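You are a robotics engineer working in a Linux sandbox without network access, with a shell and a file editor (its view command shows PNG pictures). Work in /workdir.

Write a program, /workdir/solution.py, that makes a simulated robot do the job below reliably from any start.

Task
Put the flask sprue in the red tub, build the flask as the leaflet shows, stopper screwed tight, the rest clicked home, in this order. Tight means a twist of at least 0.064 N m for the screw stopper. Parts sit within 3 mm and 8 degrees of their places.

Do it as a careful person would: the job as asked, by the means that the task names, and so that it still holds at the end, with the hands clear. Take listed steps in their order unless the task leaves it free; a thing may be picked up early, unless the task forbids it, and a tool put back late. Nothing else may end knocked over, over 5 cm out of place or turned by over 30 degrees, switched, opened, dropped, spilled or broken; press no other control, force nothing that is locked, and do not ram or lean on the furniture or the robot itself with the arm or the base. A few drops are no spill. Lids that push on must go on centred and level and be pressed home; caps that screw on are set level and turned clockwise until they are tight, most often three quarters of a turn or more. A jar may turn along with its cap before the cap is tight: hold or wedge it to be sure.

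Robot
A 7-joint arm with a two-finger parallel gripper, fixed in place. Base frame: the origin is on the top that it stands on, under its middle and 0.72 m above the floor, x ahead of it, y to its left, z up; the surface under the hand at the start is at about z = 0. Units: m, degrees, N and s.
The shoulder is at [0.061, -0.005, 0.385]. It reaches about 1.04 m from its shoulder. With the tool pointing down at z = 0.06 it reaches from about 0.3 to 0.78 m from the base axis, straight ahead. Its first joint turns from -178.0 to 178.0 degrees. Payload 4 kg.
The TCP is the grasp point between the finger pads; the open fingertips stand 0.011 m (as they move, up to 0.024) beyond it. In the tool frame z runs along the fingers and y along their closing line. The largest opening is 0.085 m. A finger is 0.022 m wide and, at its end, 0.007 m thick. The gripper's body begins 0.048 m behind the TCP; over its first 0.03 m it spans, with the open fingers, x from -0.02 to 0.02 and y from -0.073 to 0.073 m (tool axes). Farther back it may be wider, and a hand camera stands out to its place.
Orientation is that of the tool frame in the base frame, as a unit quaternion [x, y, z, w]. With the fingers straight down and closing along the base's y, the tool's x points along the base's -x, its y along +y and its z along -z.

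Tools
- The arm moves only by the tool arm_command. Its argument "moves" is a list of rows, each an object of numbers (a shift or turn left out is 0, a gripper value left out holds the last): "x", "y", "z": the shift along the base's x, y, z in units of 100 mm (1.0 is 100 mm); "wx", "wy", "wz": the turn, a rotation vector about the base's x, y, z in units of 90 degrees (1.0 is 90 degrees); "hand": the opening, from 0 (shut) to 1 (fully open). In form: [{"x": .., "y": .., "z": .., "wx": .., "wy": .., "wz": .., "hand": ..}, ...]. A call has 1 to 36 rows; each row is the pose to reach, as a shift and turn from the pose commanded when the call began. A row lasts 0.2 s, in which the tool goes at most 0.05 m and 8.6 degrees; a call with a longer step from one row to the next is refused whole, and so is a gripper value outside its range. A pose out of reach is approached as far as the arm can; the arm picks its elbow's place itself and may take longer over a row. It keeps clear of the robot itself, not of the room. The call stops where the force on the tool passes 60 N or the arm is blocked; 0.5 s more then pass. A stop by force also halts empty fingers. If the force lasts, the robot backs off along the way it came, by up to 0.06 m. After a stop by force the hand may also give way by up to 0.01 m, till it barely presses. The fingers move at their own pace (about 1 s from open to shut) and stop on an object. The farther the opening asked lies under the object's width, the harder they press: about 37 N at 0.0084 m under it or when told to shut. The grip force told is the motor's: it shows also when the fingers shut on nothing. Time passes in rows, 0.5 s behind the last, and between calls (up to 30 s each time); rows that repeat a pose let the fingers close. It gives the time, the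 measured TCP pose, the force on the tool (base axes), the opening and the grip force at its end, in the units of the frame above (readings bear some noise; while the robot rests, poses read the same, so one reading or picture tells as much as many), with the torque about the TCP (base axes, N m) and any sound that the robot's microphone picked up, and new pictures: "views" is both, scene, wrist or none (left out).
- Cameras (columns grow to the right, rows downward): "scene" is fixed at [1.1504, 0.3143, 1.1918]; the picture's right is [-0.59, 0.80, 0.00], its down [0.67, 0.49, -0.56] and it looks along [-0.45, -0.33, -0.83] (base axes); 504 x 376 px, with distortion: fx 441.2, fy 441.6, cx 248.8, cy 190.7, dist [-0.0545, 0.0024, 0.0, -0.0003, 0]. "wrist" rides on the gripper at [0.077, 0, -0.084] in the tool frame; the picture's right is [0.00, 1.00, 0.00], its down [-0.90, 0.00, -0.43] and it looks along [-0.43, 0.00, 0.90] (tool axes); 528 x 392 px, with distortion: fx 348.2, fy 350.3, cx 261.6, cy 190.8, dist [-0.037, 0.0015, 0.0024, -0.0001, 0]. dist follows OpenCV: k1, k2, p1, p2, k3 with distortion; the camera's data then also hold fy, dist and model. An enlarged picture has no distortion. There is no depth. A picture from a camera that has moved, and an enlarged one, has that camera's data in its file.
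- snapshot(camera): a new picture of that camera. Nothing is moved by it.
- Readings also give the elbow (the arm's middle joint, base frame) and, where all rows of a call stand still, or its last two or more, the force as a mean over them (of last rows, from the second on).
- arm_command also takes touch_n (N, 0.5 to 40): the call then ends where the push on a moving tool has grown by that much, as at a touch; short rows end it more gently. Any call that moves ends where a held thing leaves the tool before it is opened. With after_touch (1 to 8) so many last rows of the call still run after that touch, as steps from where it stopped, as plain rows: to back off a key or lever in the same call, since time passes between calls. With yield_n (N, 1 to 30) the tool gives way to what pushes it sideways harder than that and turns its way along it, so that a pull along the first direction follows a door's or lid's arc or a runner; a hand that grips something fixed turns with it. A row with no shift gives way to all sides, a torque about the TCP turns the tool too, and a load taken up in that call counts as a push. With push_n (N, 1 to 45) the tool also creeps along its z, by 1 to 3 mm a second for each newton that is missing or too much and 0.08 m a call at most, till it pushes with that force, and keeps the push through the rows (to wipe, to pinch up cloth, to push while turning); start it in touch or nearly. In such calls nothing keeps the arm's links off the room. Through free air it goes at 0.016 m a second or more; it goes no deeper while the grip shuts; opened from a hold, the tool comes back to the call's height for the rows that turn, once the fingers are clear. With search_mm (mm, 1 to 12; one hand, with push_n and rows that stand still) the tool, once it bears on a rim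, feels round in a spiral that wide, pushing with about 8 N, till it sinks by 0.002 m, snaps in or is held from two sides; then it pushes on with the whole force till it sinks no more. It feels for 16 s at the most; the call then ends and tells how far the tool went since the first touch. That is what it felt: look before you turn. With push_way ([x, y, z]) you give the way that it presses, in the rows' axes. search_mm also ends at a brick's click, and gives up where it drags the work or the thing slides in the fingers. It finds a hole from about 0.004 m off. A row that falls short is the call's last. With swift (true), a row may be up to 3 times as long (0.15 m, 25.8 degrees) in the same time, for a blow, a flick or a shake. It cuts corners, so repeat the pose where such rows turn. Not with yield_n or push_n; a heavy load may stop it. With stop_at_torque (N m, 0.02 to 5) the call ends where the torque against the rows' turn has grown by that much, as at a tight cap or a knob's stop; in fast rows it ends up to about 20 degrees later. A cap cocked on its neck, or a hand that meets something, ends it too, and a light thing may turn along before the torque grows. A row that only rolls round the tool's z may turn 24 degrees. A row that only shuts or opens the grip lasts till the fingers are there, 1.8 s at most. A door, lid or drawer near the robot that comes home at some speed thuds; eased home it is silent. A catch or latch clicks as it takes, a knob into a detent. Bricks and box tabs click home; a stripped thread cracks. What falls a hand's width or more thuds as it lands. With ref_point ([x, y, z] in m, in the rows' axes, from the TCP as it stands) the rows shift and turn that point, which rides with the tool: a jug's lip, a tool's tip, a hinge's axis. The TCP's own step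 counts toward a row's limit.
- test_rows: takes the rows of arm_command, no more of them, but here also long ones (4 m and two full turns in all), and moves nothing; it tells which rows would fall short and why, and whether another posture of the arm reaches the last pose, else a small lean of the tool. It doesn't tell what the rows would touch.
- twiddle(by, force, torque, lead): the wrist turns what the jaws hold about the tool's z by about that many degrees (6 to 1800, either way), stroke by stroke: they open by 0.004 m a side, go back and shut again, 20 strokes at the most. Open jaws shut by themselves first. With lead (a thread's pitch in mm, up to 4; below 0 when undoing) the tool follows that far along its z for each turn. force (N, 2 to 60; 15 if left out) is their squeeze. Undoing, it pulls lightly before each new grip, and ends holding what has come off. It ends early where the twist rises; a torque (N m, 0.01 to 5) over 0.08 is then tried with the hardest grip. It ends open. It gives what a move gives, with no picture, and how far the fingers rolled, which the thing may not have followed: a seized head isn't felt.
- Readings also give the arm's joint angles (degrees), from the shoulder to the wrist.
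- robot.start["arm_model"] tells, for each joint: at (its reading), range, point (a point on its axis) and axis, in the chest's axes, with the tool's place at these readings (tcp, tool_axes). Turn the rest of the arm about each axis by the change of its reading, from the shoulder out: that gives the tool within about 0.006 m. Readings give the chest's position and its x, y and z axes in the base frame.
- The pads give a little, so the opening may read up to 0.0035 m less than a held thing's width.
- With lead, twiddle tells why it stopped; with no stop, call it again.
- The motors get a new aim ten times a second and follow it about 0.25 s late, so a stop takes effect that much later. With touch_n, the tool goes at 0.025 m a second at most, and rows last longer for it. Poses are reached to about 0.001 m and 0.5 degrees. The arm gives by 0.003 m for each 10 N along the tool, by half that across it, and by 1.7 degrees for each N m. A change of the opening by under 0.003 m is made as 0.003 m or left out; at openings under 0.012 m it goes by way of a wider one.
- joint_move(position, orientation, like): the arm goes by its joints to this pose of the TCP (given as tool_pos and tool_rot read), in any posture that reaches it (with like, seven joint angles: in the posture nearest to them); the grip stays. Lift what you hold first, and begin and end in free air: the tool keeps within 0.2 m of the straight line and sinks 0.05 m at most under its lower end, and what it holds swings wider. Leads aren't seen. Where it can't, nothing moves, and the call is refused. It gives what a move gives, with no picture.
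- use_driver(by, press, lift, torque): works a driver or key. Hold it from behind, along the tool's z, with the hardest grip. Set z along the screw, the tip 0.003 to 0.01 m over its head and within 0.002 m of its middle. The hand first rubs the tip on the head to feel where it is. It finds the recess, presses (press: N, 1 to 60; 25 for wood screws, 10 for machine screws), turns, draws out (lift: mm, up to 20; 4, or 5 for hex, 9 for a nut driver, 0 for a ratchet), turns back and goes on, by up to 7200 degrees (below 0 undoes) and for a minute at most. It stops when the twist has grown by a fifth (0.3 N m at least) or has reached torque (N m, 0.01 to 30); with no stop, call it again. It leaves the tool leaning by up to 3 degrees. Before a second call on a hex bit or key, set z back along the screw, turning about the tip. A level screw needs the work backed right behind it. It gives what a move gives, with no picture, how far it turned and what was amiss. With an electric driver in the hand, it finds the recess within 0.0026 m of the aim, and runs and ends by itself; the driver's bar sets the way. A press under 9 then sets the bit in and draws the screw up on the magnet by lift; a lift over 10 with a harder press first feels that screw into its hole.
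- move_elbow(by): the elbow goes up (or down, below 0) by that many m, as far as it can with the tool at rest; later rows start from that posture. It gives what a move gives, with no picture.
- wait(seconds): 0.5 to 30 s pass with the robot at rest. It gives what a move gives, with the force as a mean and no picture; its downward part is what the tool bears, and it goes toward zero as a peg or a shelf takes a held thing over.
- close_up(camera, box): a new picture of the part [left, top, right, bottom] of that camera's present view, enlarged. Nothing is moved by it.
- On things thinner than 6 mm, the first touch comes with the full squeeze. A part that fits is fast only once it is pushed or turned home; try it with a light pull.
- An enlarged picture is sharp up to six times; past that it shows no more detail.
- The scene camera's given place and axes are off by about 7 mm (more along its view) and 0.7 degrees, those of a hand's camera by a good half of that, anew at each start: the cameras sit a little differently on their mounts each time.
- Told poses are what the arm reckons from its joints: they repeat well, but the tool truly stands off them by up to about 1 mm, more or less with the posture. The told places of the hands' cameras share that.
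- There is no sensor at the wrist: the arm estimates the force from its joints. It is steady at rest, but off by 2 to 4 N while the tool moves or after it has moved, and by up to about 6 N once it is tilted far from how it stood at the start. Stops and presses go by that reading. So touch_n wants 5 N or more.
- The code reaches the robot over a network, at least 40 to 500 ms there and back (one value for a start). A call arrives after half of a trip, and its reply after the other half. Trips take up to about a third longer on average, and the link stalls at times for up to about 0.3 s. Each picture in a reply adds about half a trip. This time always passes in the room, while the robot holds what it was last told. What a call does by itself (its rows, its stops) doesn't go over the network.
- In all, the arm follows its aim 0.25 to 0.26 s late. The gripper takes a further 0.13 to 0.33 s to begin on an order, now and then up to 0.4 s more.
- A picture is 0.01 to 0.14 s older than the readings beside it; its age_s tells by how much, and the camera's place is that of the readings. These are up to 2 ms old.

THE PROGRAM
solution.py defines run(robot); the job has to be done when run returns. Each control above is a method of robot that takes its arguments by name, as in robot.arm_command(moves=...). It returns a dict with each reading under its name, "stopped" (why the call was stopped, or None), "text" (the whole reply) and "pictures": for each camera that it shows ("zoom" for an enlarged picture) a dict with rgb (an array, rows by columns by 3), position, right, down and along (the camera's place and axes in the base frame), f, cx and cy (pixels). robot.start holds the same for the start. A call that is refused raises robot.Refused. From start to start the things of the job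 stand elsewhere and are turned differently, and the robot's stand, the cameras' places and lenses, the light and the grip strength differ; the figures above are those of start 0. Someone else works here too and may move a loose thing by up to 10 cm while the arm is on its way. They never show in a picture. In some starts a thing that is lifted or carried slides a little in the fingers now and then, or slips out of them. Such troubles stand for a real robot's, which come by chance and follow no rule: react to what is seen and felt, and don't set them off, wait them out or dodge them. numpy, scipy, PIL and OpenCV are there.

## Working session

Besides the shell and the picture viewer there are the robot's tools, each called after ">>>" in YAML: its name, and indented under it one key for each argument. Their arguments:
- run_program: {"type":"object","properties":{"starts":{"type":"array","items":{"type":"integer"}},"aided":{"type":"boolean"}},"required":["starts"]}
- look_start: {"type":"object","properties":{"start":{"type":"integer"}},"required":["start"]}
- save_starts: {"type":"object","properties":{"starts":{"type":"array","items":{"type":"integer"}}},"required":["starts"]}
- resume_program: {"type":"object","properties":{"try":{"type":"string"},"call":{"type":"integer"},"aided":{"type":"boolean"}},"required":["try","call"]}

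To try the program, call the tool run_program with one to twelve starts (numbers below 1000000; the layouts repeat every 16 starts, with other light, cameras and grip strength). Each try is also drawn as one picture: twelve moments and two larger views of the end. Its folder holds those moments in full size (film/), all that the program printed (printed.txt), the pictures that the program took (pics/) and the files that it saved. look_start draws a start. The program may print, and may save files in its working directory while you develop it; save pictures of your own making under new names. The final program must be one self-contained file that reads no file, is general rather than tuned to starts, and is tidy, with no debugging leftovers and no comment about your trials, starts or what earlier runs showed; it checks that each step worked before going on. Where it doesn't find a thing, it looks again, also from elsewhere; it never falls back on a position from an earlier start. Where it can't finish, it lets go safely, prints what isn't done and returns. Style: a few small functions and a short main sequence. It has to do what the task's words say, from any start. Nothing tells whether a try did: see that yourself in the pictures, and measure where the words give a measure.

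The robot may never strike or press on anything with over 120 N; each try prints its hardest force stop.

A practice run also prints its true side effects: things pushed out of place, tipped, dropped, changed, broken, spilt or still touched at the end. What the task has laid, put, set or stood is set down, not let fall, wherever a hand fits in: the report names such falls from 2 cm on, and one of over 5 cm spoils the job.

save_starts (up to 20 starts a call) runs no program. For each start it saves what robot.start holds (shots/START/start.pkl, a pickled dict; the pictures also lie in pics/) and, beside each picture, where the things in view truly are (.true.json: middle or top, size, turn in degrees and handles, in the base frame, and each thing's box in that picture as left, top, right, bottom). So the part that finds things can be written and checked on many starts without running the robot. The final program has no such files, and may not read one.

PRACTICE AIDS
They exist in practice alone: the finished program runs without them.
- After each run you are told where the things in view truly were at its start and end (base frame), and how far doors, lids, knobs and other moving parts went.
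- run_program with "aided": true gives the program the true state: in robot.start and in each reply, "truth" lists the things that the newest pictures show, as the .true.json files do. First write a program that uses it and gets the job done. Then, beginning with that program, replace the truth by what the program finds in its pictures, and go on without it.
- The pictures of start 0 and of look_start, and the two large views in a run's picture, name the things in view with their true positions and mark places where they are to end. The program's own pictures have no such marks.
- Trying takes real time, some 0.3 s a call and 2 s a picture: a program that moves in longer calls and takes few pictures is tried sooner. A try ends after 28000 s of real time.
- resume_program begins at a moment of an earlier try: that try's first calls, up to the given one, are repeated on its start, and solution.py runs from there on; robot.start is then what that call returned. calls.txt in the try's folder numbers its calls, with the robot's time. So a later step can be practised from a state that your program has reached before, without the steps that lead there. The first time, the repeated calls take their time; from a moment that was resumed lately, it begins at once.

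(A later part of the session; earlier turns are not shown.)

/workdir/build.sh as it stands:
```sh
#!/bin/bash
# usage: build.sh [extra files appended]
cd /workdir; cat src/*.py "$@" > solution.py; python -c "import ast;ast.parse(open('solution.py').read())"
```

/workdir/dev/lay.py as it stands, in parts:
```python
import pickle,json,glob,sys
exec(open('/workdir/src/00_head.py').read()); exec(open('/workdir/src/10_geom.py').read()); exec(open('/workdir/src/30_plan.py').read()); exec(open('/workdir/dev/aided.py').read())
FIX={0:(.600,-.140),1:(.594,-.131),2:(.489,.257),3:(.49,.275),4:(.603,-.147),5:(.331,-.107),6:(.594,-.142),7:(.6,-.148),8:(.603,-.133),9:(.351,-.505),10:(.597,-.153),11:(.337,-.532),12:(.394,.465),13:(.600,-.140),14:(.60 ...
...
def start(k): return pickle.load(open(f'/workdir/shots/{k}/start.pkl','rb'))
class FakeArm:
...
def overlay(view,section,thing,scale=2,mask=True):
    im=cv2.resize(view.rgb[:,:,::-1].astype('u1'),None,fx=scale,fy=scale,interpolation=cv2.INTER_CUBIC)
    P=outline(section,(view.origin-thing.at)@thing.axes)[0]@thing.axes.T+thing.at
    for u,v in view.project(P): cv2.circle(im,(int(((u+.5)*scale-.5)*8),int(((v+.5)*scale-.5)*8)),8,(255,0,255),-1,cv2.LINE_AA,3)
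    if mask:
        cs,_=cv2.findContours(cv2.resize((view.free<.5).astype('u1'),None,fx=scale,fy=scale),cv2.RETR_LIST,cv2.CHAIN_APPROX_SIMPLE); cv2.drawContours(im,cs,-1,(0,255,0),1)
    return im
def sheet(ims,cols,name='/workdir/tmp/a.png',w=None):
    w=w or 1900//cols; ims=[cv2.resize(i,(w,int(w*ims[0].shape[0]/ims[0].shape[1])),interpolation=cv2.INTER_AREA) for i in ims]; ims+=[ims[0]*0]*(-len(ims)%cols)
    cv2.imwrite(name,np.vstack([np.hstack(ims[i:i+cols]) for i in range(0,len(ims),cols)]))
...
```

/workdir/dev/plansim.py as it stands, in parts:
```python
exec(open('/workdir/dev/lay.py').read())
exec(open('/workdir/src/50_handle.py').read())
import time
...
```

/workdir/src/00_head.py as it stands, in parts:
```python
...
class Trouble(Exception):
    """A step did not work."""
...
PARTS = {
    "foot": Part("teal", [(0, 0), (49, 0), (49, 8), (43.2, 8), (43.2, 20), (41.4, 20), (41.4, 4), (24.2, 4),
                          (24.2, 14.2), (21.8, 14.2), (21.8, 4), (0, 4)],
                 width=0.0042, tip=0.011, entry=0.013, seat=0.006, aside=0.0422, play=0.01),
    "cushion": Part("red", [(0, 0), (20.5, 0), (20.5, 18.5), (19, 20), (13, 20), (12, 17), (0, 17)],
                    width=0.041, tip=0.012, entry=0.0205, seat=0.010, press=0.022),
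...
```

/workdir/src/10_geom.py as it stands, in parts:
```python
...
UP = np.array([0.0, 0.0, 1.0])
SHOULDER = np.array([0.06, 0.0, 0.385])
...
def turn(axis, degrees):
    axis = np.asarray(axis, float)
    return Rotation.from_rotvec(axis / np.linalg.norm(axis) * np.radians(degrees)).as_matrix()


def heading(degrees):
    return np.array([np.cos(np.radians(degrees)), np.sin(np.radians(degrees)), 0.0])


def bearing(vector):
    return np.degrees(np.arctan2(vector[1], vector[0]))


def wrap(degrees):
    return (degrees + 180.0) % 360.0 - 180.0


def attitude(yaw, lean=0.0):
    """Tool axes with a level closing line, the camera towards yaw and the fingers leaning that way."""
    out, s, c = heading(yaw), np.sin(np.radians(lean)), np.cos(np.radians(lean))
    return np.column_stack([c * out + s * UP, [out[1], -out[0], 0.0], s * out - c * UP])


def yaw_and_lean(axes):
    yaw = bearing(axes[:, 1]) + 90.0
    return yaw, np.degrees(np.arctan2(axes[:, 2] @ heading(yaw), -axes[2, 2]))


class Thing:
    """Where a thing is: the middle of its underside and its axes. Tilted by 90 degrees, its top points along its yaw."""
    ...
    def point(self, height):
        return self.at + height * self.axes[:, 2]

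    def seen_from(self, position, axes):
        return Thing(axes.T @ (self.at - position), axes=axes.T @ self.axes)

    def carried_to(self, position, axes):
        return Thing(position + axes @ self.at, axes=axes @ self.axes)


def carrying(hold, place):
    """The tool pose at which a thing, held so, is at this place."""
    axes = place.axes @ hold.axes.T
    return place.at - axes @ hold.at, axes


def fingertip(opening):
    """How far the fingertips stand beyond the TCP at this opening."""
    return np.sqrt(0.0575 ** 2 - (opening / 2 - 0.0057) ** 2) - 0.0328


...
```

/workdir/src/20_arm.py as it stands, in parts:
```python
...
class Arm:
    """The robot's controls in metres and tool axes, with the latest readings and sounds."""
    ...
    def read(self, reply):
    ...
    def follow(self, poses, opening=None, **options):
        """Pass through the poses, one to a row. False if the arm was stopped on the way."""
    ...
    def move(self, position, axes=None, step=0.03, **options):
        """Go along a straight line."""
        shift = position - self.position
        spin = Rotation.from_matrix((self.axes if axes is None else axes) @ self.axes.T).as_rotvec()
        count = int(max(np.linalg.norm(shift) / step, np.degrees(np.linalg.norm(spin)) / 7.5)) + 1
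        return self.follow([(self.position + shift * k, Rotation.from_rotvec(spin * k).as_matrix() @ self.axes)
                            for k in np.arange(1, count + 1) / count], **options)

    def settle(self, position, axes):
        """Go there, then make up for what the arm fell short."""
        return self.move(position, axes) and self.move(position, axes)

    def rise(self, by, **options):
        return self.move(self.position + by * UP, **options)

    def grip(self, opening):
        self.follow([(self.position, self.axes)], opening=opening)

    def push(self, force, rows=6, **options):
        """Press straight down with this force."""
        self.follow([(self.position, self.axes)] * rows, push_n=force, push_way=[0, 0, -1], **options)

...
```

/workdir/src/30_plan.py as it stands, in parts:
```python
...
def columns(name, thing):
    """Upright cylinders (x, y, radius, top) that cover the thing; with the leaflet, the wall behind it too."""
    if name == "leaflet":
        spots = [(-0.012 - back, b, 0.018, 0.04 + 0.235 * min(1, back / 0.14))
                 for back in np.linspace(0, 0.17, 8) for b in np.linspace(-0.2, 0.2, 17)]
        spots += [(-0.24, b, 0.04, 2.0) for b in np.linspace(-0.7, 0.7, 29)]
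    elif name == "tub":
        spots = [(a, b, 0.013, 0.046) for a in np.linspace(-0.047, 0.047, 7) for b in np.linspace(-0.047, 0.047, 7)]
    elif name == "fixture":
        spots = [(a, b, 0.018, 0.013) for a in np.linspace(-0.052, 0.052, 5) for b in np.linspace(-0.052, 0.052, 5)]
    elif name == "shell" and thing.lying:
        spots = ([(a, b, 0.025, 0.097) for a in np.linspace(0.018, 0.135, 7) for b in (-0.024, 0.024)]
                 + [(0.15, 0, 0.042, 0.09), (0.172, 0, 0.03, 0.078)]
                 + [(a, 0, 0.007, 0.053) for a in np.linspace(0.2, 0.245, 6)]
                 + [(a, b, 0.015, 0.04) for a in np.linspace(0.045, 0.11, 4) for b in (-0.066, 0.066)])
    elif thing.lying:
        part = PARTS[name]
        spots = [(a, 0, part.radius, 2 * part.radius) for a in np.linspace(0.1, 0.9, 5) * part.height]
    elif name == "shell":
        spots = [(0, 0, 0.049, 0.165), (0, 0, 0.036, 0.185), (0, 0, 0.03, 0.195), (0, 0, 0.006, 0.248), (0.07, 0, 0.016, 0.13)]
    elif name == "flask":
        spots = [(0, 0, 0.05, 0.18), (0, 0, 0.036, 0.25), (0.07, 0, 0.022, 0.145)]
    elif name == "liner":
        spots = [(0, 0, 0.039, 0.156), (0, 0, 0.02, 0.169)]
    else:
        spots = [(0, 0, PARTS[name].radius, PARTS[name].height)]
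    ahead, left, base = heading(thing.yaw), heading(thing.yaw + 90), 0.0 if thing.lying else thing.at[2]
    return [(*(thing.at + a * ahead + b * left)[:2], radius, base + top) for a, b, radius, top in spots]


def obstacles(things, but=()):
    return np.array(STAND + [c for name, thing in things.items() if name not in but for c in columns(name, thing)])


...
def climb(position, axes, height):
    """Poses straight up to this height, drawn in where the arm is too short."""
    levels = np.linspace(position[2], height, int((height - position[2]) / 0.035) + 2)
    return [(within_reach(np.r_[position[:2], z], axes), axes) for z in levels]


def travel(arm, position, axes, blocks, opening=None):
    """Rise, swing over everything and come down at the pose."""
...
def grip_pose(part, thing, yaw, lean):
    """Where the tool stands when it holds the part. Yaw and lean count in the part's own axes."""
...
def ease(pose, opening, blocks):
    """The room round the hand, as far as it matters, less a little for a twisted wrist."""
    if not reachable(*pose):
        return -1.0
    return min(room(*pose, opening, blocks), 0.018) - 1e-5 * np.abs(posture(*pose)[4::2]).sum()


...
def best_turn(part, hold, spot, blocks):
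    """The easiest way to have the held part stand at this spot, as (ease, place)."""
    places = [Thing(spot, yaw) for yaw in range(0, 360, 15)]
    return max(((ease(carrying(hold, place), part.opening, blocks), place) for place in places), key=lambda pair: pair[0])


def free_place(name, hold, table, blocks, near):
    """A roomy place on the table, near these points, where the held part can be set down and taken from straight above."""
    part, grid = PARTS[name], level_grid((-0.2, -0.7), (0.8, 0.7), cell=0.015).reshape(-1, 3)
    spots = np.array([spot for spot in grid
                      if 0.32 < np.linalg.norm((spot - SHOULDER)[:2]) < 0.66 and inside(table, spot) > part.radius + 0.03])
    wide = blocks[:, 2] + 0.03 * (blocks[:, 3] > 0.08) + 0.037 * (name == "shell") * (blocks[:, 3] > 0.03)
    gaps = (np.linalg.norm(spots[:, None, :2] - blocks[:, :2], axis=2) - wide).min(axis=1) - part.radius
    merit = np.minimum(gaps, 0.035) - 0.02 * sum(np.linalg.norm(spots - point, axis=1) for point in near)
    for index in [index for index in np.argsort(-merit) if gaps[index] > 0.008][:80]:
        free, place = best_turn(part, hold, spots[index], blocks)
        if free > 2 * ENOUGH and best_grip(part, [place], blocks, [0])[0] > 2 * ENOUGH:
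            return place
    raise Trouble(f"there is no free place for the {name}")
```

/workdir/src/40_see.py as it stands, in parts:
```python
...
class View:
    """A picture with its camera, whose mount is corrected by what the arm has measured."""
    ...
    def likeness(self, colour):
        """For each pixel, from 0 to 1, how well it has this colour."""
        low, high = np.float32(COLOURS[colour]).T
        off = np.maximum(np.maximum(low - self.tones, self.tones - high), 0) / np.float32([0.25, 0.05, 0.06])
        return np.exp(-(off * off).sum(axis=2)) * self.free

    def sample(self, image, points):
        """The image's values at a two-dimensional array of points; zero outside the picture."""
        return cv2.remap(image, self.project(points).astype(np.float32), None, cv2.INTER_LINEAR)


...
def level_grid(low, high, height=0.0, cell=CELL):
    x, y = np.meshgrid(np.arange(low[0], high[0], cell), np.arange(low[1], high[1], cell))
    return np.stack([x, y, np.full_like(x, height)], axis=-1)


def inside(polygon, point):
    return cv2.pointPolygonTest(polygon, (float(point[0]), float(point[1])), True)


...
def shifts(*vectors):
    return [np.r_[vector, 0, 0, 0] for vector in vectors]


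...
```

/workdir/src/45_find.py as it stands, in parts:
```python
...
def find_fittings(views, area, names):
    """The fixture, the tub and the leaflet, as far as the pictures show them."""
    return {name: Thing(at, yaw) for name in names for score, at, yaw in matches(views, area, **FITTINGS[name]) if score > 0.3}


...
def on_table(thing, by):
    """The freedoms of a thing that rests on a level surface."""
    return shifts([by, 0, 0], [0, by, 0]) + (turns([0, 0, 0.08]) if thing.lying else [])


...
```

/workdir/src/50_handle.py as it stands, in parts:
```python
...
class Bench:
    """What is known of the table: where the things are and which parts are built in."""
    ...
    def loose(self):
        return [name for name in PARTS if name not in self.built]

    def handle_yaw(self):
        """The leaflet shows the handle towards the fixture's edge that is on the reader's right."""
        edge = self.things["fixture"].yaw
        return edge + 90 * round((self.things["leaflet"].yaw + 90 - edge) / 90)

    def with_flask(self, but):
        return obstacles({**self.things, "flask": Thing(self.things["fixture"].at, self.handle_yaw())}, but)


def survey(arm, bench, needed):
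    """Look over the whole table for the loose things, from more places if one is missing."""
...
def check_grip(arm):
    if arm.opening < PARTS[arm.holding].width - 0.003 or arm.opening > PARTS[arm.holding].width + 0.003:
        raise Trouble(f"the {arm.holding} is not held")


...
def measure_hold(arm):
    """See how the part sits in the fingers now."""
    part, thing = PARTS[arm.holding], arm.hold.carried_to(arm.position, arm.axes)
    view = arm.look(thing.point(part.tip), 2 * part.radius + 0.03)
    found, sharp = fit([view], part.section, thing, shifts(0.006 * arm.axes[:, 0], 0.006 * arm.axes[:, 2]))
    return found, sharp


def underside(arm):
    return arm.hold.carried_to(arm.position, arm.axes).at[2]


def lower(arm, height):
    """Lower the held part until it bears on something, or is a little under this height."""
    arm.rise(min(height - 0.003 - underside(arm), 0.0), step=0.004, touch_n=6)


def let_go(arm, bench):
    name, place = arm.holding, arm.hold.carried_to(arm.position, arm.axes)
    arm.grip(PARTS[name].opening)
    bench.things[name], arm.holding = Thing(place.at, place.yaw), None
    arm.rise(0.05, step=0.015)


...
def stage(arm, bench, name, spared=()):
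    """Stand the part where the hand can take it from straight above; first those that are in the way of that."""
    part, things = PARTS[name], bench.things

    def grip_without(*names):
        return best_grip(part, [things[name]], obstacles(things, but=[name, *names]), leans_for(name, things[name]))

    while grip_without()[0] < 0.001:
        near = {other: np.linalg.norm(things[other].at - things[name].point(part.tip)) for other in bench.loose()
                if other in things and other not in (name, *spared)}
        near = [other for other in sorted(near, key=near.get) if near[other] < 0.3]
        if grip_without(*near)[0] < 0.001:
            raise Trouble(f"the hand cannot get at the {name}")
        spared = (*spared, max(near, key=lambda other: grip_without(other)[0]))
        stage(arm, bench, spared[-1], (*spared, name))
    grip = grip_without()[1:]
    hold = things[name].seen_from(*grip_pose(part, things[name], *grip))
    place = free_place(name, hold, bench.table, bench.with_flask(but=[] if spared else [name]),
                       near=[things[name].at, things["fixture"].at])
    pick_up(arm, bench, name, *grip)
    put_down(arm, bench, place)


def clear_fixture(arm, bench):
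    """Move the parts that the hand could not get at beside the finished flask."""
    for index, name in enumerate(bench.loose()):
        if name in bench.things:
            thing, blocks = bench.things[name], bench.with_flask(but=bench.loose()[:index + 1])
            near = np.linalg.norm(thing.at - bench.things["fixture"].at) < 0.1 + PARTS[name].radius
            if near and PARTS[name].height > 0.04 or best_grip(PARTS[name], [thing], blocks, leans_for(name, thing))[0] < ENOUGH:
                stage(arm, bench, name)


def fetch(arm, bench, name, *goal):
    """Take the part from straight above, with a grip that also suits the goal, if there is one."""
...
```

View /workdir/tmp/a.png

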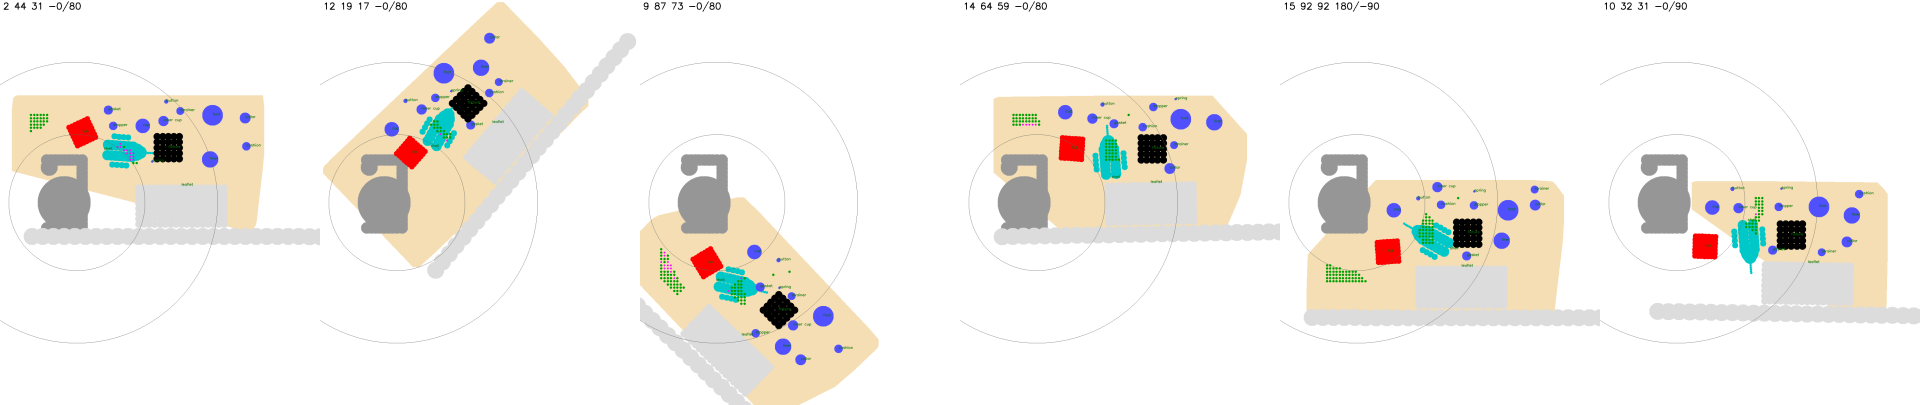

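```bash
cd /workdir && python - <<'E'
s=open('src/30_plan.py').read()
s=s.replace('''    spots = np.array([spot for spot in grid
                      if 0.32 < np.linalg.norm((spot - SHOULDER)[:2]) < 0.66 and inside(table, spot) > part.radius + 0.03])''','''    spots = np.array([spot for spot in grid
                      if 0.32 < np.linalg.norm((spot - SHOULDER)[:2]) < 0.66 and inside(table, spot) > part.radius + 0.03])''')
s=s.replace("level_grid((-0.2, -0.7), (0.8, 0.7), cell=0.015)","level_grid((0.12, -0.7), (0.8, 0.7), cell=0.015)")
open('src/30_plan.py','w').write(s)
s=open('src/50_handle.py').read()
s=s.replace('''    def with_flask(self, but):
        return obstacles({**self.things, "flask": Thing(self.things["fixture"].at, self.handle_yaw())}, but)
''','''    def obstacles_for(self, name, but):
        """The obstacles, with the flask as high as it will be when this part's turn comes."""
        flask = Thing(self.things["fixture"].at + 0.014 * UP, self.handle_yaw())
        index = list(PARTS).index(name)
        return np.vstack([obstacles(self.things, but), columns("fixture" if index < 3 else "liner" if index < 6 else "shell", flask)])
''')
s=s.replace("bench.with_flask(but=[] if spared else [name])","bench.obstacles_for(name, but=[] if spared else [name])")
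s=s.replace("bench.with_flask(but=bench.loose()[:index + 1])","bench.obstacles_for(name, but=bench.loose()[:index + 1])")
open('src/50_handle.py','w').write(s)
s=open('src/30_plan.py').read()
s=s.replace('''    elif name == "flask":
        spots = [(0, 0, 0.05, 0.18), (0, 0, 0.036, 0.25), (0.07, 0, 0.022, 0.145)]
''','')
open('src/30_plan.py','w').write(s)
E
cat > src/60_job.py <<'E'
# ---------------------------------------------------------------- the sprue

def look_round(arm, bench, thing, top, size):
    """Two close views of a standing thing from opposite sides, with the open fingers well over its top."""
    views, swing = [], bearing(thing.at - SHOULDER)
    first = 90 if wrap(yaw_and_lean(arm.axes)[0] - swing) > 0 else -90
    for yaw in (first, -first):
        travel(arm, np.r_[thing.at[:2], top + 0.05], attitude(swing + yaw), obstacles(bench.things), 0.085)
        views.append(arm.look(np.r_[thing.at[:2], top], size))
    return views


def find_handle(views, shell):
    """The yaw at which a narrow bar of the shell's colour stands out from it, and how clearly."""
    yaws = np.arange(0.0, 360.0, 0.5)
    ahead, left = (np.array([heading(yaw + by) for yaw in yaws])[:, None] for by in (0, 90))
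    bar = shell.at + HANDLE_TOP * UP + ahead * np.linspace(0.056, 0.074, 10)[:, None]
    scores = 0.0
    for view in views:
        colour = np.maximum(view.likeness("mint"), view.likeness("teal"))
        own, *beside = (np.mean([view.sample(colour, bar + by * left).mean(axis=1) for by in offsets], axis=0)
                        for offsets in (np.linspace(-0.007, 0.007, 8), np.linspace(0.01, 0.016, 4), np.linspace(-0.016, -0.01, 4)))
        scores += np.maximum(own - np.maximum(*beside), 0)
    near = np.abs(wrap(yaws - yaws[np.argmax(scores)])) < 8
    return bearing(np.maximum(scores[near] - scores.max() / 2, 0) @ ahead[near, 0]), scores.max()


def measure_shell(arm, bench, top):
    """Find the standing shell's axis and handle."""
    shell = bench.things["shell"]
    views = look_round(arm, bench, shell, top, 0.16)
    shell, sharp = fit(views, PARTS["shell"].section, shell, on_table(shell, 0.012))
    yaw, clear = find_handle(views, shell)
    if sharp < 0.1 or clear < 0.3:
        raise Trouble("the shell is not where it was")
    bench.things["shell"] = Thing(shell.at, yaw)


def pry_pose(shell, towards, side):
    """Fingers astride the sprue's post, leaning so that their ends bear on the shell's rim; also that point of the rim."""
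    axes = attitude(towards, 25) if side > 0 else attitude(towards + 180, -25)
    rim = shell.point(0.195) + 0.019 * heading(towards)
    return rim - axes @ [0.006 * side, 0.0, 0.0244], axes, rim


def pry_sprue(arm, bench):
    """Grip the sprue by its post and lever it out over the shell's rim."""
    shell, blocks = bench.things["shell"], obstacles(bench.things, but=["shell"])
    towards, side = max(itertools.product(shell.yaw + np.array(PRY_WAYS), (1, -1)),
                        key=lambda way: ease(pry_pose(shell, *way)[:2], 0.016, blocks))
    position, axes, rim = pry_pose(shell, towards, side)
    travel(arm, position + 0.07 * UP, axes, obstacles(bench.things), 0.022)
    arm.settle(position + 0.008 * UP, axes)
    arm.rise(-0.02, step=0.002, touch_n=10)
    if not arm.stopped or abs(arm.position[2] - position[2]) > 0.005:
        raise Trouble("the fingers did not find the shell's rim")
    arm.rise(-0.003, step=0.002)
    arm.grip(0.0)
    if arm.opening < 0.005:
        raise Trouble("the sprue's post is not between the fingers")
    arm.heard.clear()
    lever = turn(np.cross(UP, heading(towards)), 1.5)
    for _ in range(8):
        if not arm.heard:
            arm.move(rim + lever @ (arm.position - rim), lever @ arm.axes, step=0.002)
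    if not arm.heard:
        raise Trouble("the sprue did not come loose")
    arm.holding, arm.hold = "sprue", Thing(shell.point(0.1845)).seen_from(arm.position, arm.axes)
    arm.rise(0.03, step=0.005)


def put_in_tub(arm, bench):
    """Set the held sprue down on the floor of the tub."""
    things = bench.things
    for _ in range(3):
        position, axes = max((carrying(arm.hold, Thing(things["tub"].at + 0.004 * UP, yaw)) for yaw in range(0, 360, 15)),
                             key=lambda pose: ease(pose, 0.03, obstacles(things, but=["tub"])))
        travel(arm, position + 0.2 * UP, axes, obstacles(things))
        found = find_fittings([arm.look()], bench.table, ["tub"])
        still = found and np.linalg.norm(found["tub"].at - things["tub"].at) < 0.015
        things.update(found)
        if still:
            break
    else:
        raise Trouble("the tub is not where it was")
    if arm.opening < 0.005:
        raise Trouble("the sprue is not held")
    arm.follow(climb(position, axes, arm.position[2])[:1:-1])
    arm.move(position + 0.015 * UP, axes, step=0.005, touch_n=8)
    lower(arm, -0.005)
    if underside(arm) > 0.014:
        raise Trouble("the sprue did not reach the tub's floor")
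    arm.grip(0.03)
    arm.holding = None
    arm.rise(0.07, step=0.015)


def remove_sprue(arm, bench):
    if bench.things["shell"].lying:
        stage(arm, bench, "shell")
    measure_shell(arm, bench, 0.248)
    pry_sprue(arm, bench)
    put_in_tub(arm, bench)


# ---------------------------------------------------------------- building

def measure_part(arm, bench, name):
    """Find the part that was just put on the flask; returns how far it stands over its seat."""
    part, thing = PARTS[name], bench.things[name]
    views = look_round(arm, bench, thing, thing.at[2] + part.height, 2 * part.radius + 0.03)
    thing, sharp = fit(views, part.section, thing, shifts(*(0.005 * np.eye(3))))
    if sharp < 0.1:
        raise Trouble(f"the {name} is not on the flask")
    bench.things[name] = Thing(thing.at, bench.things[name].yaw)
    return thing.at[2] - part.seat


def push_home(arm, force):
    """Push with this force until a click is heard, or for a few seconds, then ease off."""
    for _ in range(2):
        if not arm.heard:
            arm.push(force, rows=8)
    arm.push(2, rows=5)


def press(arm, bench, name):
    """Press the part down with the fingertips; returns how far it stands over its seat."""
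    part, thing = PARTS[name], bench.things[name]
    reach = part.height + fingertip(part.press)
    arm.move(thing.at + (reach + 0.02) * UP, opening=part.press)
    arm.grip(part.press)
    arm.rise(part.seat - 0.002 + reach - arm.position[2], step=0.003, touch_n=6)
    push_home(arm, part.snap or 8)
    high = arm.position[2] - reach - part.seat
    bench.things[name] = Thing(np.r_[thing.at[:2], part.seat + high])
    arm.rise(0.04)
    return high


def set_on(arm, bench, name, place):
    """Lower the held part into the flask, feeling for the way in if it bears on a rim."""
    part = PARTS[name]
    position, axes = carrying(arm.hold, place)
    above = (part.entry + 0.008 - place.at[2]) * UP
    travel(arm, position + above, axes, obstacles(bench.things))
    check_grip(arm)
    measure_hold(arm)
    position, axes = carrying(arm.hold, place)
    arm.settle(position + above, axes)
    arm.heard.clear()
    for _ in range(3):
        lower(arm, part.release)
        if underside(arm) < part.release + 0.002:
            return
        arm.push(8, rows=3, search_mm=4)
        arm.push(2, rows=3)
    raise Trouble(f"the {name} does not go in")


def add_part(arm, bench, name):
    part, things = PARTS[name], bench.things
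    base = things["foot" if name == "shell" else bench.built[-1] if bench.built else "fixture"]
    place = Thing(np.r_[base.at[:2], part.release], bench.handle_yaw())
    if name == "shell":
        measure_shell(arm, bench, part.height)
        fetch(arm, bench, name, place)
    else:
        fetch(arm, bench, name)
        place = best_turn(part, arm.hold, place.at, obstacles(things, but=["fixture", *bench.built]))[1]
    set_on(arm, bench, name, place)
    if part.snap and part.release == part.seat:
        push_home(arm, part.snap)
    let_go(arm, bench)
    bench.built.append(name)
    if part.press is not None:
        press(arm, bench, name)
    if name == "stopper":
        measure_part(arm, bench, name)
        screw_stopper(arm, bench)
    high = measure_part(arm, bench, name)


def screw_stopper(arm, bench):
    """Screw the stopper down, then twist it until the whole flask turns along in its nest."""
    part, stopper = PARTS["stopper"], bench.things["stopper"]
    swing = bearing(stopper.at - SHOULDER)
    position, axes = grip_pose(part, stopper, swing + 60 - stopper.yaw, 0)
    travel(arm, position + 0.03 * UP, axes, obstacles(bench.things), part.opening)
    arm.settle(position, axes)
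    arm.read(arm.robot.twiddle(by=900, force=15, torque=0.075, lead=3))
    arm.rise(0.03)
    bench.things["stopper"] = Thing(np.r_[stopper.at[:2], part.seat])
    measure_shell(arm, bench, part.seat + part.height)


HANDLE_TOP = 0.125
PRY_WAYS = [90, 135, 180, 225, 270]


def run(robot):
    arm, bench = Arm(robot), Bench(robot)
    survey(arm, bench, "shell")
    remove_sprue(arm, bench)
    for name in PARTS:
        if name == "liner":
            clear_fixture(arm, bench)
        add_part(arm, bench, name)
E
cat > dev/trace.py <<'E'


import pickle, time, traceback, functools
NAMES={'flask foot':'foot','liner cushion':'cushion','steel liner':'liner','rubber collar':'collar','tea strainer':'strainer','small flask shell':'shell','neck gasket':'gasket','screw stopper':'stopper','stopper spring':'spring','pouring button':'button','inner cup':'inner cup','flask cup':'cup','red tub':'tub','leaflet':'leaflet','flask sprue':'sprue'}
RAW={}; STATE={'n':0,'t':0,'calls':0,'arm':None,'bench':None,'pic':0}; LOGF=open('log.txt','w')
def log(*a):
    print('%3d %4.0f'%(STATE['calls'],STATE['t']),*a,file=LOGF,flush=True)
def mm(v): return '('+' '.join('%.1f'%(x*1e3) for x in np.ravel(v))+')'
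def fmt(v):
    if isinstance(v,Thing): return mm(v.at)+'y%.0f'%v.yaw+('t%.1f'%np.degrees(np.arccos(min(1,v.axes[2,2]))) if v.axes[2,2]<0.9999 else '')
    if isinstance(v,(float,np.floating)): return '%.4g'%v
    if isinstance(v,(tuple,list)): return '['+', '.join(fmt(x) for x in v[:4])+']'
    if isinstance(v,(str,int,np.integer)) or v is None: return str(v)
    return ''
def true(name):
    t=RAW.get(name)
    if not t or 'centre' not in t: return ''
    c=np.array(t['centre'],float)
    if name in PARTS and t['tilt']<45: c=c-UP*PARTS[name].height/2-(0.0175*heading(t['yaw']) if name=='shell' else 0)
    return 'TRUE%s y%s t%s'%(mm(c),t['yaw'],t['tilt'])
class Spy:
    def __init__(s,robot): s._r=robot; s.start=robot.start; s.Refused=robot.Refused; s.note(robot.start)
    def note(s,r):
        for t in r.get('truth') or []: RAW[NAMES[t['name']]]=t
        STATE['t']=r.get('t',STATE['t'])
    def __getattr__(s,name):
        def call(**kw):
            STATE['calls']+=1
            try: r=getattr(s._r,name)(**kw)
            except s.Refused as e: STATE['calls']-=1; log('   REFUSED',name,str(e)[:150]); raise
            s.note(r)
            if name!='close_up':
                odd=[l[:130] for l in r['text'].split('\n') if not l.startswith(('t:','tool_','wrist_f','torque','grip_w','finger_f','joint','elbow','chest','mean f'))]
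                odd=['touch' if 'as much as was asked' in l else l for l in odd]
                opts={k:v for k,v in kw.items() if k in('push_n','search_mm','by','stop_at_torque')}
                if odd or opts: log('     ',name[:3],opts or '',mm(r['tool_pos']),'F',r['wrist_force'],'w%.1f'%(r['grip_width']*1e3),*odd)
            return r
        return call
def traced(name,what=None):
    f=globals()[name]
    @functools.wraps(f)
    def g(*a,**k):
        arm=STATE['arm']; held=arm.holding if arm else None
        if what=='head': log(name,*[fmt(x) for x in a if fmt(x)])
        try: r=f(*a,**k)
        except Trouble as e:
            if not getattr(e,'told',0): log('!! TROUBLE in',name,':',e); e.told=1
            raise
        if what!='head':
            n=next((x for x in a if isinstance(x,str)),what or held)
            log('  ',name,*[fmt(x) for x in a if fmt(x)],'->',fmt(r),'|',fmt(STATE['bench'].things.get(n)) if name in('measure_part','measure_shell','let_go','put_down') else '',fmt(arm.hold.carried_to(arm.position,arm.axes))+' w%.1f'%(arm.opening*1e3) if arm.holding else '',true(n))
        return r
    globals()[name]=g
_fit=fit
def fit(views,section,thing,freedoms):
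    r=_fit(views,section,thing,freedoms)
    if not STATE.get('quiet'):
        STATE['pic']+=1; n=next(k for k,p in PARTS.items() if p.section is section)
        log('      fit#%d'%STATE['pic'],n,'moved',mm(r[0].at-thing.at),'sharp %.2f'%r[1])
        pickle.dump(dict(views=[(v.picture,v.hand,v.mountv) for v in views],name=n,before=(thing.at,thing.axes),after=(r[0].at,r[0].axes),freedoms=freedoms,true=RAW.get(n)),open('fit%03d.pkl'%STATE['pic'],'wb'))
    return r
_look=Arm.look
def look(self,*a,**k):
    v=_look(self,*a,**k); v.hand=(self.position,self.axes,self.opening); v.mountv=self.mount; return v
Arm.look=look
_fp=find_parts
def find_parts(views,area,names,things,*a,**k):
    STATE['quiet']=1; r=_fp(views,area,names,things,*a,**k); STATE['quiet']=0; STATE['n']+=1
    pickle.dump(dict(views=[(v.picture,v.hand) for v in views],mount=STATE['arm'].mount,table=area,raw=RAW,names=names,things={n:(t.at,t.axes) for n,t in things.items()}),open('parts%d.pkl'%STATE['n'],'wb'))
    log('   found',len(views),'views;',' '.join(n+(fmt(r[n]) if n in r else ' MISSING') for n in names if n not in r or n not in RAW or n=='shell' or np.hypot(*(r[n].at-RAW[n]['centre'])[:2])>0.003)); return r
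_cal=calibrate
def calibrate(arm,f):
    r=_cal(arm,f); log('   calibrated',fmt(f),'->',fmt(r),'%.1f'%r.yaw,mm(arm.mount)); return r
def dump(tag):
    b,a=STATE['bench'],STATE['arm']
    log('STATE',tag,repr(dict(things={n:(t.at.round(5).tolist(),t.axes.round(5).tolist()) for n,t in b.things.items()},built=b.built,table=b.table.round(3).tolist() if b.table is not None else None,mount=a.mount.round(6).tolist(),extra={k:v for k,v in vars(b).items() if isinstance(v,(bool,set,str,float))})))
_ai=Arm.__init__; _bi=Bench.__init__
def ai(s,robot):
    if 'wrist' not in robot.start.get('pictures',{}): robot.start['pictures']={'wrist':robot.snapshot(camera='wrist')['pictures']['wrist'],'scene':robot.snapshot(camera='scene')['pictures']['scene']}
    _ai(s,robot); STATE['arm']=s
def bi(s,robot): _bi(s,robot); STATE['bench']=s
Arm.__init__=ai; Bench.__init__=bi
for n in ('survey','stage','add_part','remove_sprue','pry_sprue','put_in_tub','screw_stopper','pick_up','recover','tighten','turn_flask'):
    if n in globals(): traced(n,'head')
for n,w in (('locate',None),('measure_hold',None),('put_down',None),('let_go',None),('measure_part',None),('measure_shell','shell'),('press',None),('set_on',None),('find_handle','shell'),('check_grip',None)):
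    if n in globals(): traced(n,w)
for n in ('add_part','remove_sprue'):
    def wrapd(f):
        def g(*a): dump(fmt(a[-1])); return f(*a)
        return g
    globals()[n]=wrapd(globals()[n])
def restore(robot,d):
    arm,bench=Arm(robot),Bench(robot); arm.mount=np.array(d['mount']); bench.built=d['built']; bench.table=np.float32(d['table'])
    bench.things.update({n:Thing(a,axes=np.array(x)) for n,(a,x) in d['things'].items()}); vars(bench).update(d['extra']); return arm,bench
_run=run
def run(robot):
    try: (RESUME if 'RESUME' in globals() else _run)(Spy(robot))
    except Exception: log(traceback.format_exc()); print(traceback.format_exc()[-400:])
    log('END')
E
./build.sh dev/trace.py; python dev/plansim.py
```

```text
0 1 shell[85,6]>>(0.41,-0.19) cushion[10,8]>>(0.71,-0.02) | | liner[10,134]>>(0.71,0.01) collar[40,32]>>(0.71,-0.02) strainer[40,58]>>(0.71,-0.02) stopper[0,4]
1 1 shell[-80,44]>>(0.41,-0.16) foot[30,42]>>(0.68,0.04) | | liner[10,81]>>(0.71,0.01) collar[30,36]>>(0.71,-0.02)
2 1 shell[80,15]>>(0.29,0.26) cushion[30,22]>>(0.62,0.31) | spring[-40,5]>>(0.39,0.14) | collar[40,32]>>(0.63,0.31)
3 1 foot[30,42]>>(0.54,0.44) | | strainer[20,65]>>(0.62,0.32)
4 1 shell[80,22]>>(0.42,-0.17) | | liner[20,123]>>(0.71,-0.01) collar[30,36]>>(0.71,-0.02) button[-10,22]>>(0.41,-0.13) cup[-30,12]>>(0.36,-0.11)
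5 1 shell[80,22]>>(0.53,-0.13) cushion[-50,4]>>(0.23,-0.28) | | liner[-20,67]>>(0.42,-0.25) collar[-10,37]>>(0.23,-0.28) stopper[10,40]>>(0.50,-0.17)
6 1 cushion[10,9]>>(0.69,-0.02) | spring[0,6]>>(0.54,-0.26) | liner[10,121]>>(0.71,-0.01) collar[40,32]>>(0.71,-0.02) strainer[50,41]>>(0.71,-0.04) stopper[-10,41]>>(0.39,-0.07) cup[-30,24]>>(0.41,-0.10)
7 1 shell[-80,47]>>(0.41,-0.17) | | liner[20,123]>>(0.71,-0.01) collar[50,27]>>(0.71,-0.02) strainer[30,63]>>(0.71,-0.04) cup[-20,31]>>(0.39,-0.08)
8 1 shell[80,27]>>(0.39,-0.11) cushion[30,29]>>(0.71,-0.02) | | liner[20,115]>>(0.69,0.01) strainer[20,65]>>(0.71,-0.02) stopper[-30,11]>>(0.44,-0.17) cup[-30,44]>>(0.41,-0.05)
9 1 shell[80,27]>>(0.15,-0.41) cushion[40,41]>>(0.50,-0.47) | inner cup[0,7]>>(0.50,-0.46) | liner[10,81]>>(0.42,-0.34) collar[30,36]>>(0.47,-0.37) strainer[0,5] spring[30,7]>>(0.39,-0.38)
10 1 shell[90,5]>>(0.41,-0.11) cushion[40,19]>>(0.71,-0.04) | | liner[30,151]>>(0.71,-0.02) collar[20,30]>>(0.71,-0.04) gasket[-10,9]>>(0.42,-0.16) button[-10,21]>>(0.45,-0.04) cup[-20,46]>>(0.41,-0.08)
11 1 | | liner[30,123]>>(0.51,-0.46) collar[10,23]>>(0.51,-0.47) strainer[30,63]>>(0.50,-0.49) stopper[0,7] inner cup[-20,7]>>(0.47,-0.47)
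12 1 shell[80,22]>>(0.26,0.35) | | liner[10,122]>>(0.32,0.61) collar[40,32]>>(0.33,0.59) strainer[10,39]>>(0.33,0.59) gasket[0,7] spring[-10,7]>>(0.30,0.55)
13 1 | | liner[40,20]>>(0.62,0.01) strainer[40,58]>>(0.71,0.02) gasket[0,7] spring[-30,26]>>(0.45,-0.10) button[-40,6]>>(0.53,-0.02) inner cup[-10,19]>>(0.47,-0.05)
14 1 shell[80,27]>>(0.41,0.23) foot[10,28]>>(0.50,0.41) | | liner[40,153]>>(0.53,0.40) spring[20,46]>>(0.59,0.38)
15 1 shell[-90,27]>>(0.39,-0.16) | | collar[30,27]>>(0.71,-0.05) strainer[30,63]>>(0.71,-0.07) gasket[50,5]>>(0.44,-0.22) cup[-20,47]>>(0.39,-0.08)
```

>>> run_program:
  starts: [13]
  aided: true

```text
start 13: the program ran to its end; ended at 488 s after 246 calls; force stops 0; side effects: none; picture: runs/038_start13/film.png
truly, at the start (base frame, m): flask sprue middle [0.402, -0.177, 0.216], turned 165.0 degrees; flask foot middle [0.594, 0.056, 0.01], turned 74.0 degrees; liner cushion middle [0.466, -0.024, 0.01], turned 95.0 degrees; steel liner middle [0.905, -0.339, 0.085], turned 174.0 degrees; rubber collar middle [0.771, -0.139, 0.005], turned -66.0 degrees; tea strainer middle [0.943, -0.014, 0.019], turned 125.0 degrees; inner cup middle [0.303, 0.047, 0.015], turned -159.0 degrees; small flask shell middle [0.385, -0.173, 0.098], turned 165.0 degrees; neck gasket middle [0.524, -0.219, 0.004], turned 52.0 degrees; screw stopper middle [0.691, -0.058, 0.013], turned -33.0 degrees; pouring button middle [0.546, -0.057, 0.008], turned -121.0 degrees; flask cup middle [0.362, -0.041, 0.026], turned -175.0 degrees
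truly, at the end (base frame, m): flask foot middle [0.601, -0.14, 0.016], turned 59.0 degrees; steel liner middle [0.601, -0.139, 0.107], turned 175.0 degrees; rubber collar middle [0.601, -0.139, 0.183], turned -48.0 degrees; tea strainer middle [0.977, -0.061, 0.019], turned 128.0 degrees; inner cup middle [0.303, 0.047, 0.015], turned -159.0 degrees; small flask shell middle [0.385, -0.174, 0.098], turned 166.0 degrees; pouring button middle [0.546, -0.057, 0.008], turned -121.0 degrees; flask cup middle [0.362, -0.041, 0.026], turned -175.0 degrees
^^^^^^^^^^^^^
  File "solution.py", line 1148, in g
    try: r=f(*a,**k)
           ~^^^^^^^^
  File "solution.py", line 808, in pick_up
    check_grip(arm)
    ~~~~~~~~~~^^^^^
  File "solution.py", line 1148, in g
    try: r=f(*a,**k)
           ~^^^^^^^^
  File "solution.py", line 790, in check_grip
    raise Trouble(f"the {arm.holding} is not held")
<run_path>.Trouble: the strainer is not held
```

```bash
cd /workdir && cat > dev/log.sh <<'E'
#!/bin/bash
# usage: log.sh [start] ; newest run of that start
d=$(ls -d /workdir/runs/*_start${1:-*} | tail -1); grep -v ' STATE ' $d/log.txt | cut -c1-${W:-220}
E
chmod +x dev/log.sh; dev/log.sh 13
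```

```text
  0    0 survey shell
 63  111    calibrated (603.6 -142.9 0.0)y3 -> (600.0 -140.3 0.0)y0 0.1 (-2.3 3.3 -2.0 -2.7 1.4 -0.3)
 63  111    found 9 views; shell(402.8 -179.1 0.0)y0
 63  111 remove_sprue
 71  149       fit#1 shell moved (-0.6 2.0 0.0) sharp 0.11
 71  149    find_handle [, ] (402.2 -177.1 0.0)y0 -> [162.7, 0.4256] |   TRUE(401.9 -177.5 0.5) y165.0 t0
 71  149    measure_shell 0.248 -> None | (402.2 -177.1 0.0)y-197  TRUE(401.9 -177.5 0.5) y165.0 t0
 71  149 pry_sprue
 77  161       arm  (403.5 -174.4 214.6) F [0.4, -0.6, 2.2] w22.0 touch
 81  167       arm  (404.0 -173.8 214.2) F [-0.5, -0.3, 4.4] w8.0 heard: pop
 82  169 put_in_tub
 89  184       arm  (224.4 -196.6 32.4) F [2.1, 0.2, 1.2] w8.0 touch
 91  188 add_part foot
 91  188 pick_up foot 0 0
 95  196       fit#2 foot moved (0.7 1.4 0.0) sharp 0.26
 95  196    locate foot (593.3 55.0 0.0)y0 -> (594.0 56.4 0.0)y0 |   TRUE(594.0 56.0 0.0) y74.0 t0
101  206    check_grip -> None |  (593.2 56.4 29.9)y0 w4.2 TRUE(594.0 57.0 30.0) y74.0 t0
104  210    check_grip -> None |  (599.8 -139.6 21.4)y-15 w4.2 TRUE(600.0 -139.0 22.0) y58.0 t0
105  210       fit#3 foot moved (0.4 -0.1 1.3) sharp 0.26
105  210    measure_hold -> [(600.2 -139.7 22.7)y-15, 0.2622] |  (599.8 -139.6 21.4)y-15 w4.2 TRUE(600.0 -139.0 21.0) y58.0 t0
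108  215       arm  (589.8 -181.5 41.7) F [0.5, 1.7, 1.7] w4.2 touch
108  215    set_on foot (600.0 -140.3 6.0)y-15 -> None |  (600.3 -140.5 5.9)y-15 w4.2 TRUE(601.0 -140.0 6.0) y59.0 t0
110  218    let_go -> None | (600.3 -140.5 5.9)y-15  TRUE(601.0 -140.0 6.0) y59.0 t0
118  239       fit#4 foot moved (0.3 -0.1 0.8) sharp 0.23
118  239    measure_part foot -> 0.0006941 | (600.6 -140.6 6.7)y-15  TRUE(601.0 -140.0 6.0) y59.0 t0
118  239 add_part cushion
118  239 pick_up cushion 0 0
122  249       fit#5 cushion moved (-0.5 0.3 0.0) sharp 0.44
122  249    locate cushion (465.6 -24.1 0.0)y0 -> (465.1 -23.8 0.0)y0 |   TRUE(466.0 -24.0 0.0) y95.0 t0
128  259    check_grip -> None |  (464.3 -24.1 30.1)y-0 w39.5 TRUE(465.0 -24.0 30.0) y95.0 t0
131  264    check_grip -> None |  (600.3 -140.3 28.5)y-15 w39.5 TRUE(601.0 -140.0 28.0) y79.0 t0
132  264       fit#6 cushion moved (-0.4 0.1 0.0) sharp 0.35
132  264    measure_hold -> [(599.9 -140.2 28.5)y-15, 0.3464] |  (600.3 -140.3 28.5)y-15 w39.5 TRUE(601.0 -140.0 28.0) y79.0 t0
135  269       arm  (601.3 -140.2 45.5) F [0.0, 0.4, 2.6] w39.5 touch
135  269    set_on cushion (600.6 -140.6 10.0)y-15 -> None |  (600.7 -139.8 10.1)y-15 w39.5 TRUE(601.0 -140.0 10.0) y79.0 t0
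137  272    let_go -> None | (600.7 -139.8 10.1)y-15  TRUE(601.0 -140.0 10.0) y79.0 t0
141  280       arm {'push_n': 8} (600.8 -139.9 53.6) F [-1.6, 0.4, 7.2] w21.7
142  283       arm {'push_n': 8} (600.9 -139.9 53.6) F [-1.8, 0.4, 7.2] w22.0
143  284       arm {'push_n': 2} (600.8 -139.9 54.0) F [0.6, -0.1, 1.7] w21.7
144  286    press cushion -> -0.0004552 |   TRUE(601.0 -140.0 10.0) y79.0 t0
152  307       fit#7 cushion moved (0.7 -0.2 1.2) sharp 0.37
152  307    measure_part cushion -> 0.0007448 | (601.4 -140.1 10.7)y0  TRUE(601.0 -140.0 10.0) y79.0 t0
152  307 add_part liner
152  307 stage liner
152  307 pick_up liner 345 40
156  316       fit#8 liner moved (-1.0 0.8 0.0) sharp 0.23
156  316    locate liner (905.7 -340.1 0.0)y0 -> (904.7 -339.3 0.0)y0 |   TRUE(905.0 -339.0 0.5) y174.0 t0
162  327    check_grip -> None |  (904.1 -340.8 30.5)y0 w37.6 TRUE(905.0 -340.0 30.5) y174.0 t0
166  337    check_grip -> None |  (615.1 5.3 29.5)y15 w37.6 TRUE(615.0 5.0 29.5) y-171.0 t1
167  337       fit#9 liner moved (-0.4 -0.0 -1.6) sharp 0.21
167  337    measure_hold -> [(614.7 5.3 28.0)y15, 0.2081] |  (615.1 5.3 29.5)y15 w37.6 TRUE(614.0 5.0 30.5) y-171.0 t1
169  341       arm  (607.5 5.5 182.6) F [-0.3, 0.3, 0.1] w37.2 touch
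171  344    let_go -> None | (616.1 5.2 0.1)y15  TRUE(615.0 5.0 0.5) y-170.0 t0
172  344       fit#10 liner moved (-1.9 -0.2 0.0) sharp 0.21
172  344    locate liner (616.1 5.2 0.0)y15 -> (614.1 5.0 0.0)y15 |   TRUE(615.0 5.0 0.5) y-170.0 t0
172  344    put_down (615.0 5.0 0.0)y15 -> None | (614.1 5.0 0.0)y15  TRUE(615.0 5.0 0.5) y-170.0 t0
172  344 pick_up liner 345 0
177  352       fit#11 liner moved (0.2 -0.4 0.0) sharp 0.27
177  352    locate liner (614.1 5.0 0.0)y15 -> (614.4 4.6 0.0)y15 |   TRUE(615.0 5.0 0.5) y-170.0 t0
183  362    check_grip -> None |  (614.1 4.0 29.6)y15 w37.2 TRUE(614.0 5.0 29.5) y-170.0 t0
186  366    check_grip -> None |  (600.9 -139.7 38.8)y0 w37.2 TRUE(602.0 -139.0 38.5) y175.0 t0
187  366       fit#12 liner moved (0.3 -0.1 1.0) sharp 0.24
187  366    measure_hold -> [(601.2 -139.8 39.8)y0, 0.2391] |  (600.9 -139.7 38.8)y0 w37.2 TRUE(601.0 -139.0 38.5) y175.0 t0
190  371       arm  (602.8 -139.7 203.2) F [0.7, 1.1, -0.4] w37.2 touch
190  371    set_on liner (601.4 -140.1 22.5)y0 -> None |  (603.7 -140.2 23.0)y0 w37.2 TRUE(602.0 -139.0 23.5) y175.0 t1
192  374    let_go -> None | (603.7 -140.2 23.0)y0  TRUE(601.0 -139.0 22.5) y175.0 t0
200  395       fit#13 liner moved (-2.5 1.4 -0.1) sharp 0.25
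200  395    measure_part liner -> 0.0004287 | (601.2 -138.8 22.9)y0  TRUE(601.0 -139.0 22.5) y175.0 t0
200  395 add_part collar
200  395 pick_up collar 330 0
205  407       fit#14 collar moved (-0.4 0.9 0.0) sharp 0.42
205  407    locate collar (771.4 -140.1 0.0)y0 -> (771.0 -139.2 0.0)y0 |   TRUE(771.0 -139.0 0.0) y-66.0 t0
211  417    check_grip -> None |  (771.0 -139.2 30.0)y0 w9.9 TRUE(770.0 -139.0 30.0) y-64.0 t0
215  425    check_grip -> None |  (601.4 -139.3 199.8)y15 w9.9 TRUE(601.0 -139.0 200.0) y-48.0 t0
216  425       fit#15 collar moved (-0.8 0.2 1.3) sharp 0.34
216  425    measure_hold -> [(600.5 -139.1 201.1)y15, 0.3352] |  (601.4 -139.3 199.8)y15 w9.9 TRUE(601.0 -139.0 200.0) y-48.0 t0
219  430    set_on collar (601.2 -138.8 186.5)y15 -> None |  (601.6 -138.7 186.1)y15 w9.9 TRUE(601.0 -138.0 186.0) y-49.0 t0
221  434    let_go -> None | (601.6 -138.7 186.1)y15  TRUE(601.0 -139.0 178.0) y-48.0 t0
225  442       arm {'push_n': 8} (601.5 -138.9 209.6) F [0.9, -0.2, 7.9] w42.6
226  444       arm {'push_n': 8} (601.9 -138.5 209.9) F [0.6, -0.3, 8.3] w42.6
227  446       arm {'push_n': 2} (601.3 -138.6 210.0) F [1.3, 0.0, 1.0] w42.2
228  448    press collar -> -0.0006271 |   TRUE(601.0 -139.0 178.0) y-48.0 t0
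236  469       fit#16 collar moved (-0.2 -0.2 1.0) sharp 0.29
236  469    measure_part collar -> 0.0003979 | (601.4 -138.9 178.4)y0  TRUE(601.0 -139.0 178.0) y-48.0 t0
236  469 add_part strainer
236  469 stage strainer
236  469 pick_up strainer 0 40
240  479       fit#17 strainer moved (-1.1 -0.5 0.0) sharp 0.46
240  479    locate strainer (943.1 -13.8 0.0)y0 -> (942.0 -14.3 0.0)y0 |   TRUE(943.0 -14.0 0.5) y125.0 t0
246  488 !! TROUBLE in check_grip : the strainer is not held
246  488 Traceback (most recent call last):
  File "solution.py", line 1200, in run
    try: (RESUME if 'RESUME' in globals() else _run)(Spy(robot))
         ~~~~~~~~~~~~~~~~~~~~~~~~~~~~~~~~~~~~~~~~~~~^^^^^^^^^^^^
  File "solution.py", line 1103, in run
    add_part(arm, bench, name)
    ~~~~~~~~^^^^^^^^^^^^^^^^^^
  File "solution.py", line 1192, in g
    def g(*a): dump(fmt(a[-1])); return f(*a)
                                        ~^^^^
  File "solution.py", line 1148, in g
    try: r=f(*a,**k)
           ~^^^^^^^^
  File "solution.py", line 1064, in add_part
    fetch(arm, bench, name)
    ~~~~~^^^^^^^^^^^^^^^^^^
  File "solution.py", line 892, in fetch
    stage(arm, bench, name)
    ~~~~~^^^^^^^^^^^^^^^^^^
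  File "solution.py", line 1148, in g
    try: r=f(*a,**k)
           ~^^^^^^^^
  File "solution.py", line 872, in stage
    pick_up(arm, bench, name, *grip)
    ~~~~~~~^^^^^^^^^^^^^^^^^^^^^^^^^
  File "solution.py", line 1148, in g
    try: r=f(*a,**k)
           ~^^^^^^^^
  File "solution.py", line 808, in pick_up
    check_grip(arm)
    ~~~~~~~~~~^^^^^
  File "solution.py", line 1148, in g
    try: r=f(*a,**k)
           ~^^^^^^^^
  File "solution.py", line 790, in check_grip
    raise Trouble(f"the {arm.holding} is not held")
<run_path>.Trouble: the strainer is not held

246  488 END
```

```bash
cd /workdir && cat >> dev/lay.py <<'E'
def load_fit(run,n):
    d=pickle.load(open(glob.glob(f'/workdir/runs/{run:03d}_start*' if isinstance(run,int) else f'/workdir/runs/{run}')[0]+'/fit%03d.pkl'%n,'rb'))
    d['views']=[View(p,FakeArm(h,m)) for p,h,m in d['views']]
    for k in('before','after'): d[k]=Thing(d[k][0],axes=d[k][1])
    return d
def raw2(v): return cv2.resize(v.rgb[:,:,::-1].astype('u1'),None,fx=2,fy=2,interpolation=cv2.INTER_CUBIC)
E
cat > dev/fits.py <<'E'
exec(open('/workdir/dev/lay.py').read())
ims=[]
for n in map(int,sys.argv[2:]):
    d=load_fit(sys.argv[1] if '_' in sys.argv[1] else int(sys.argv[1]),n)
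    for v in d['views']: ims.append(overlay(v,PARTS[d['name']].section,d['after']))
sheet(ims,min(len(ims),3) if len(ims)!=4 else 2,w=800 if len(ims) in(1,2,4) else 600)
E
python dev/fits.py 38 1
```

```text
(no output)
```

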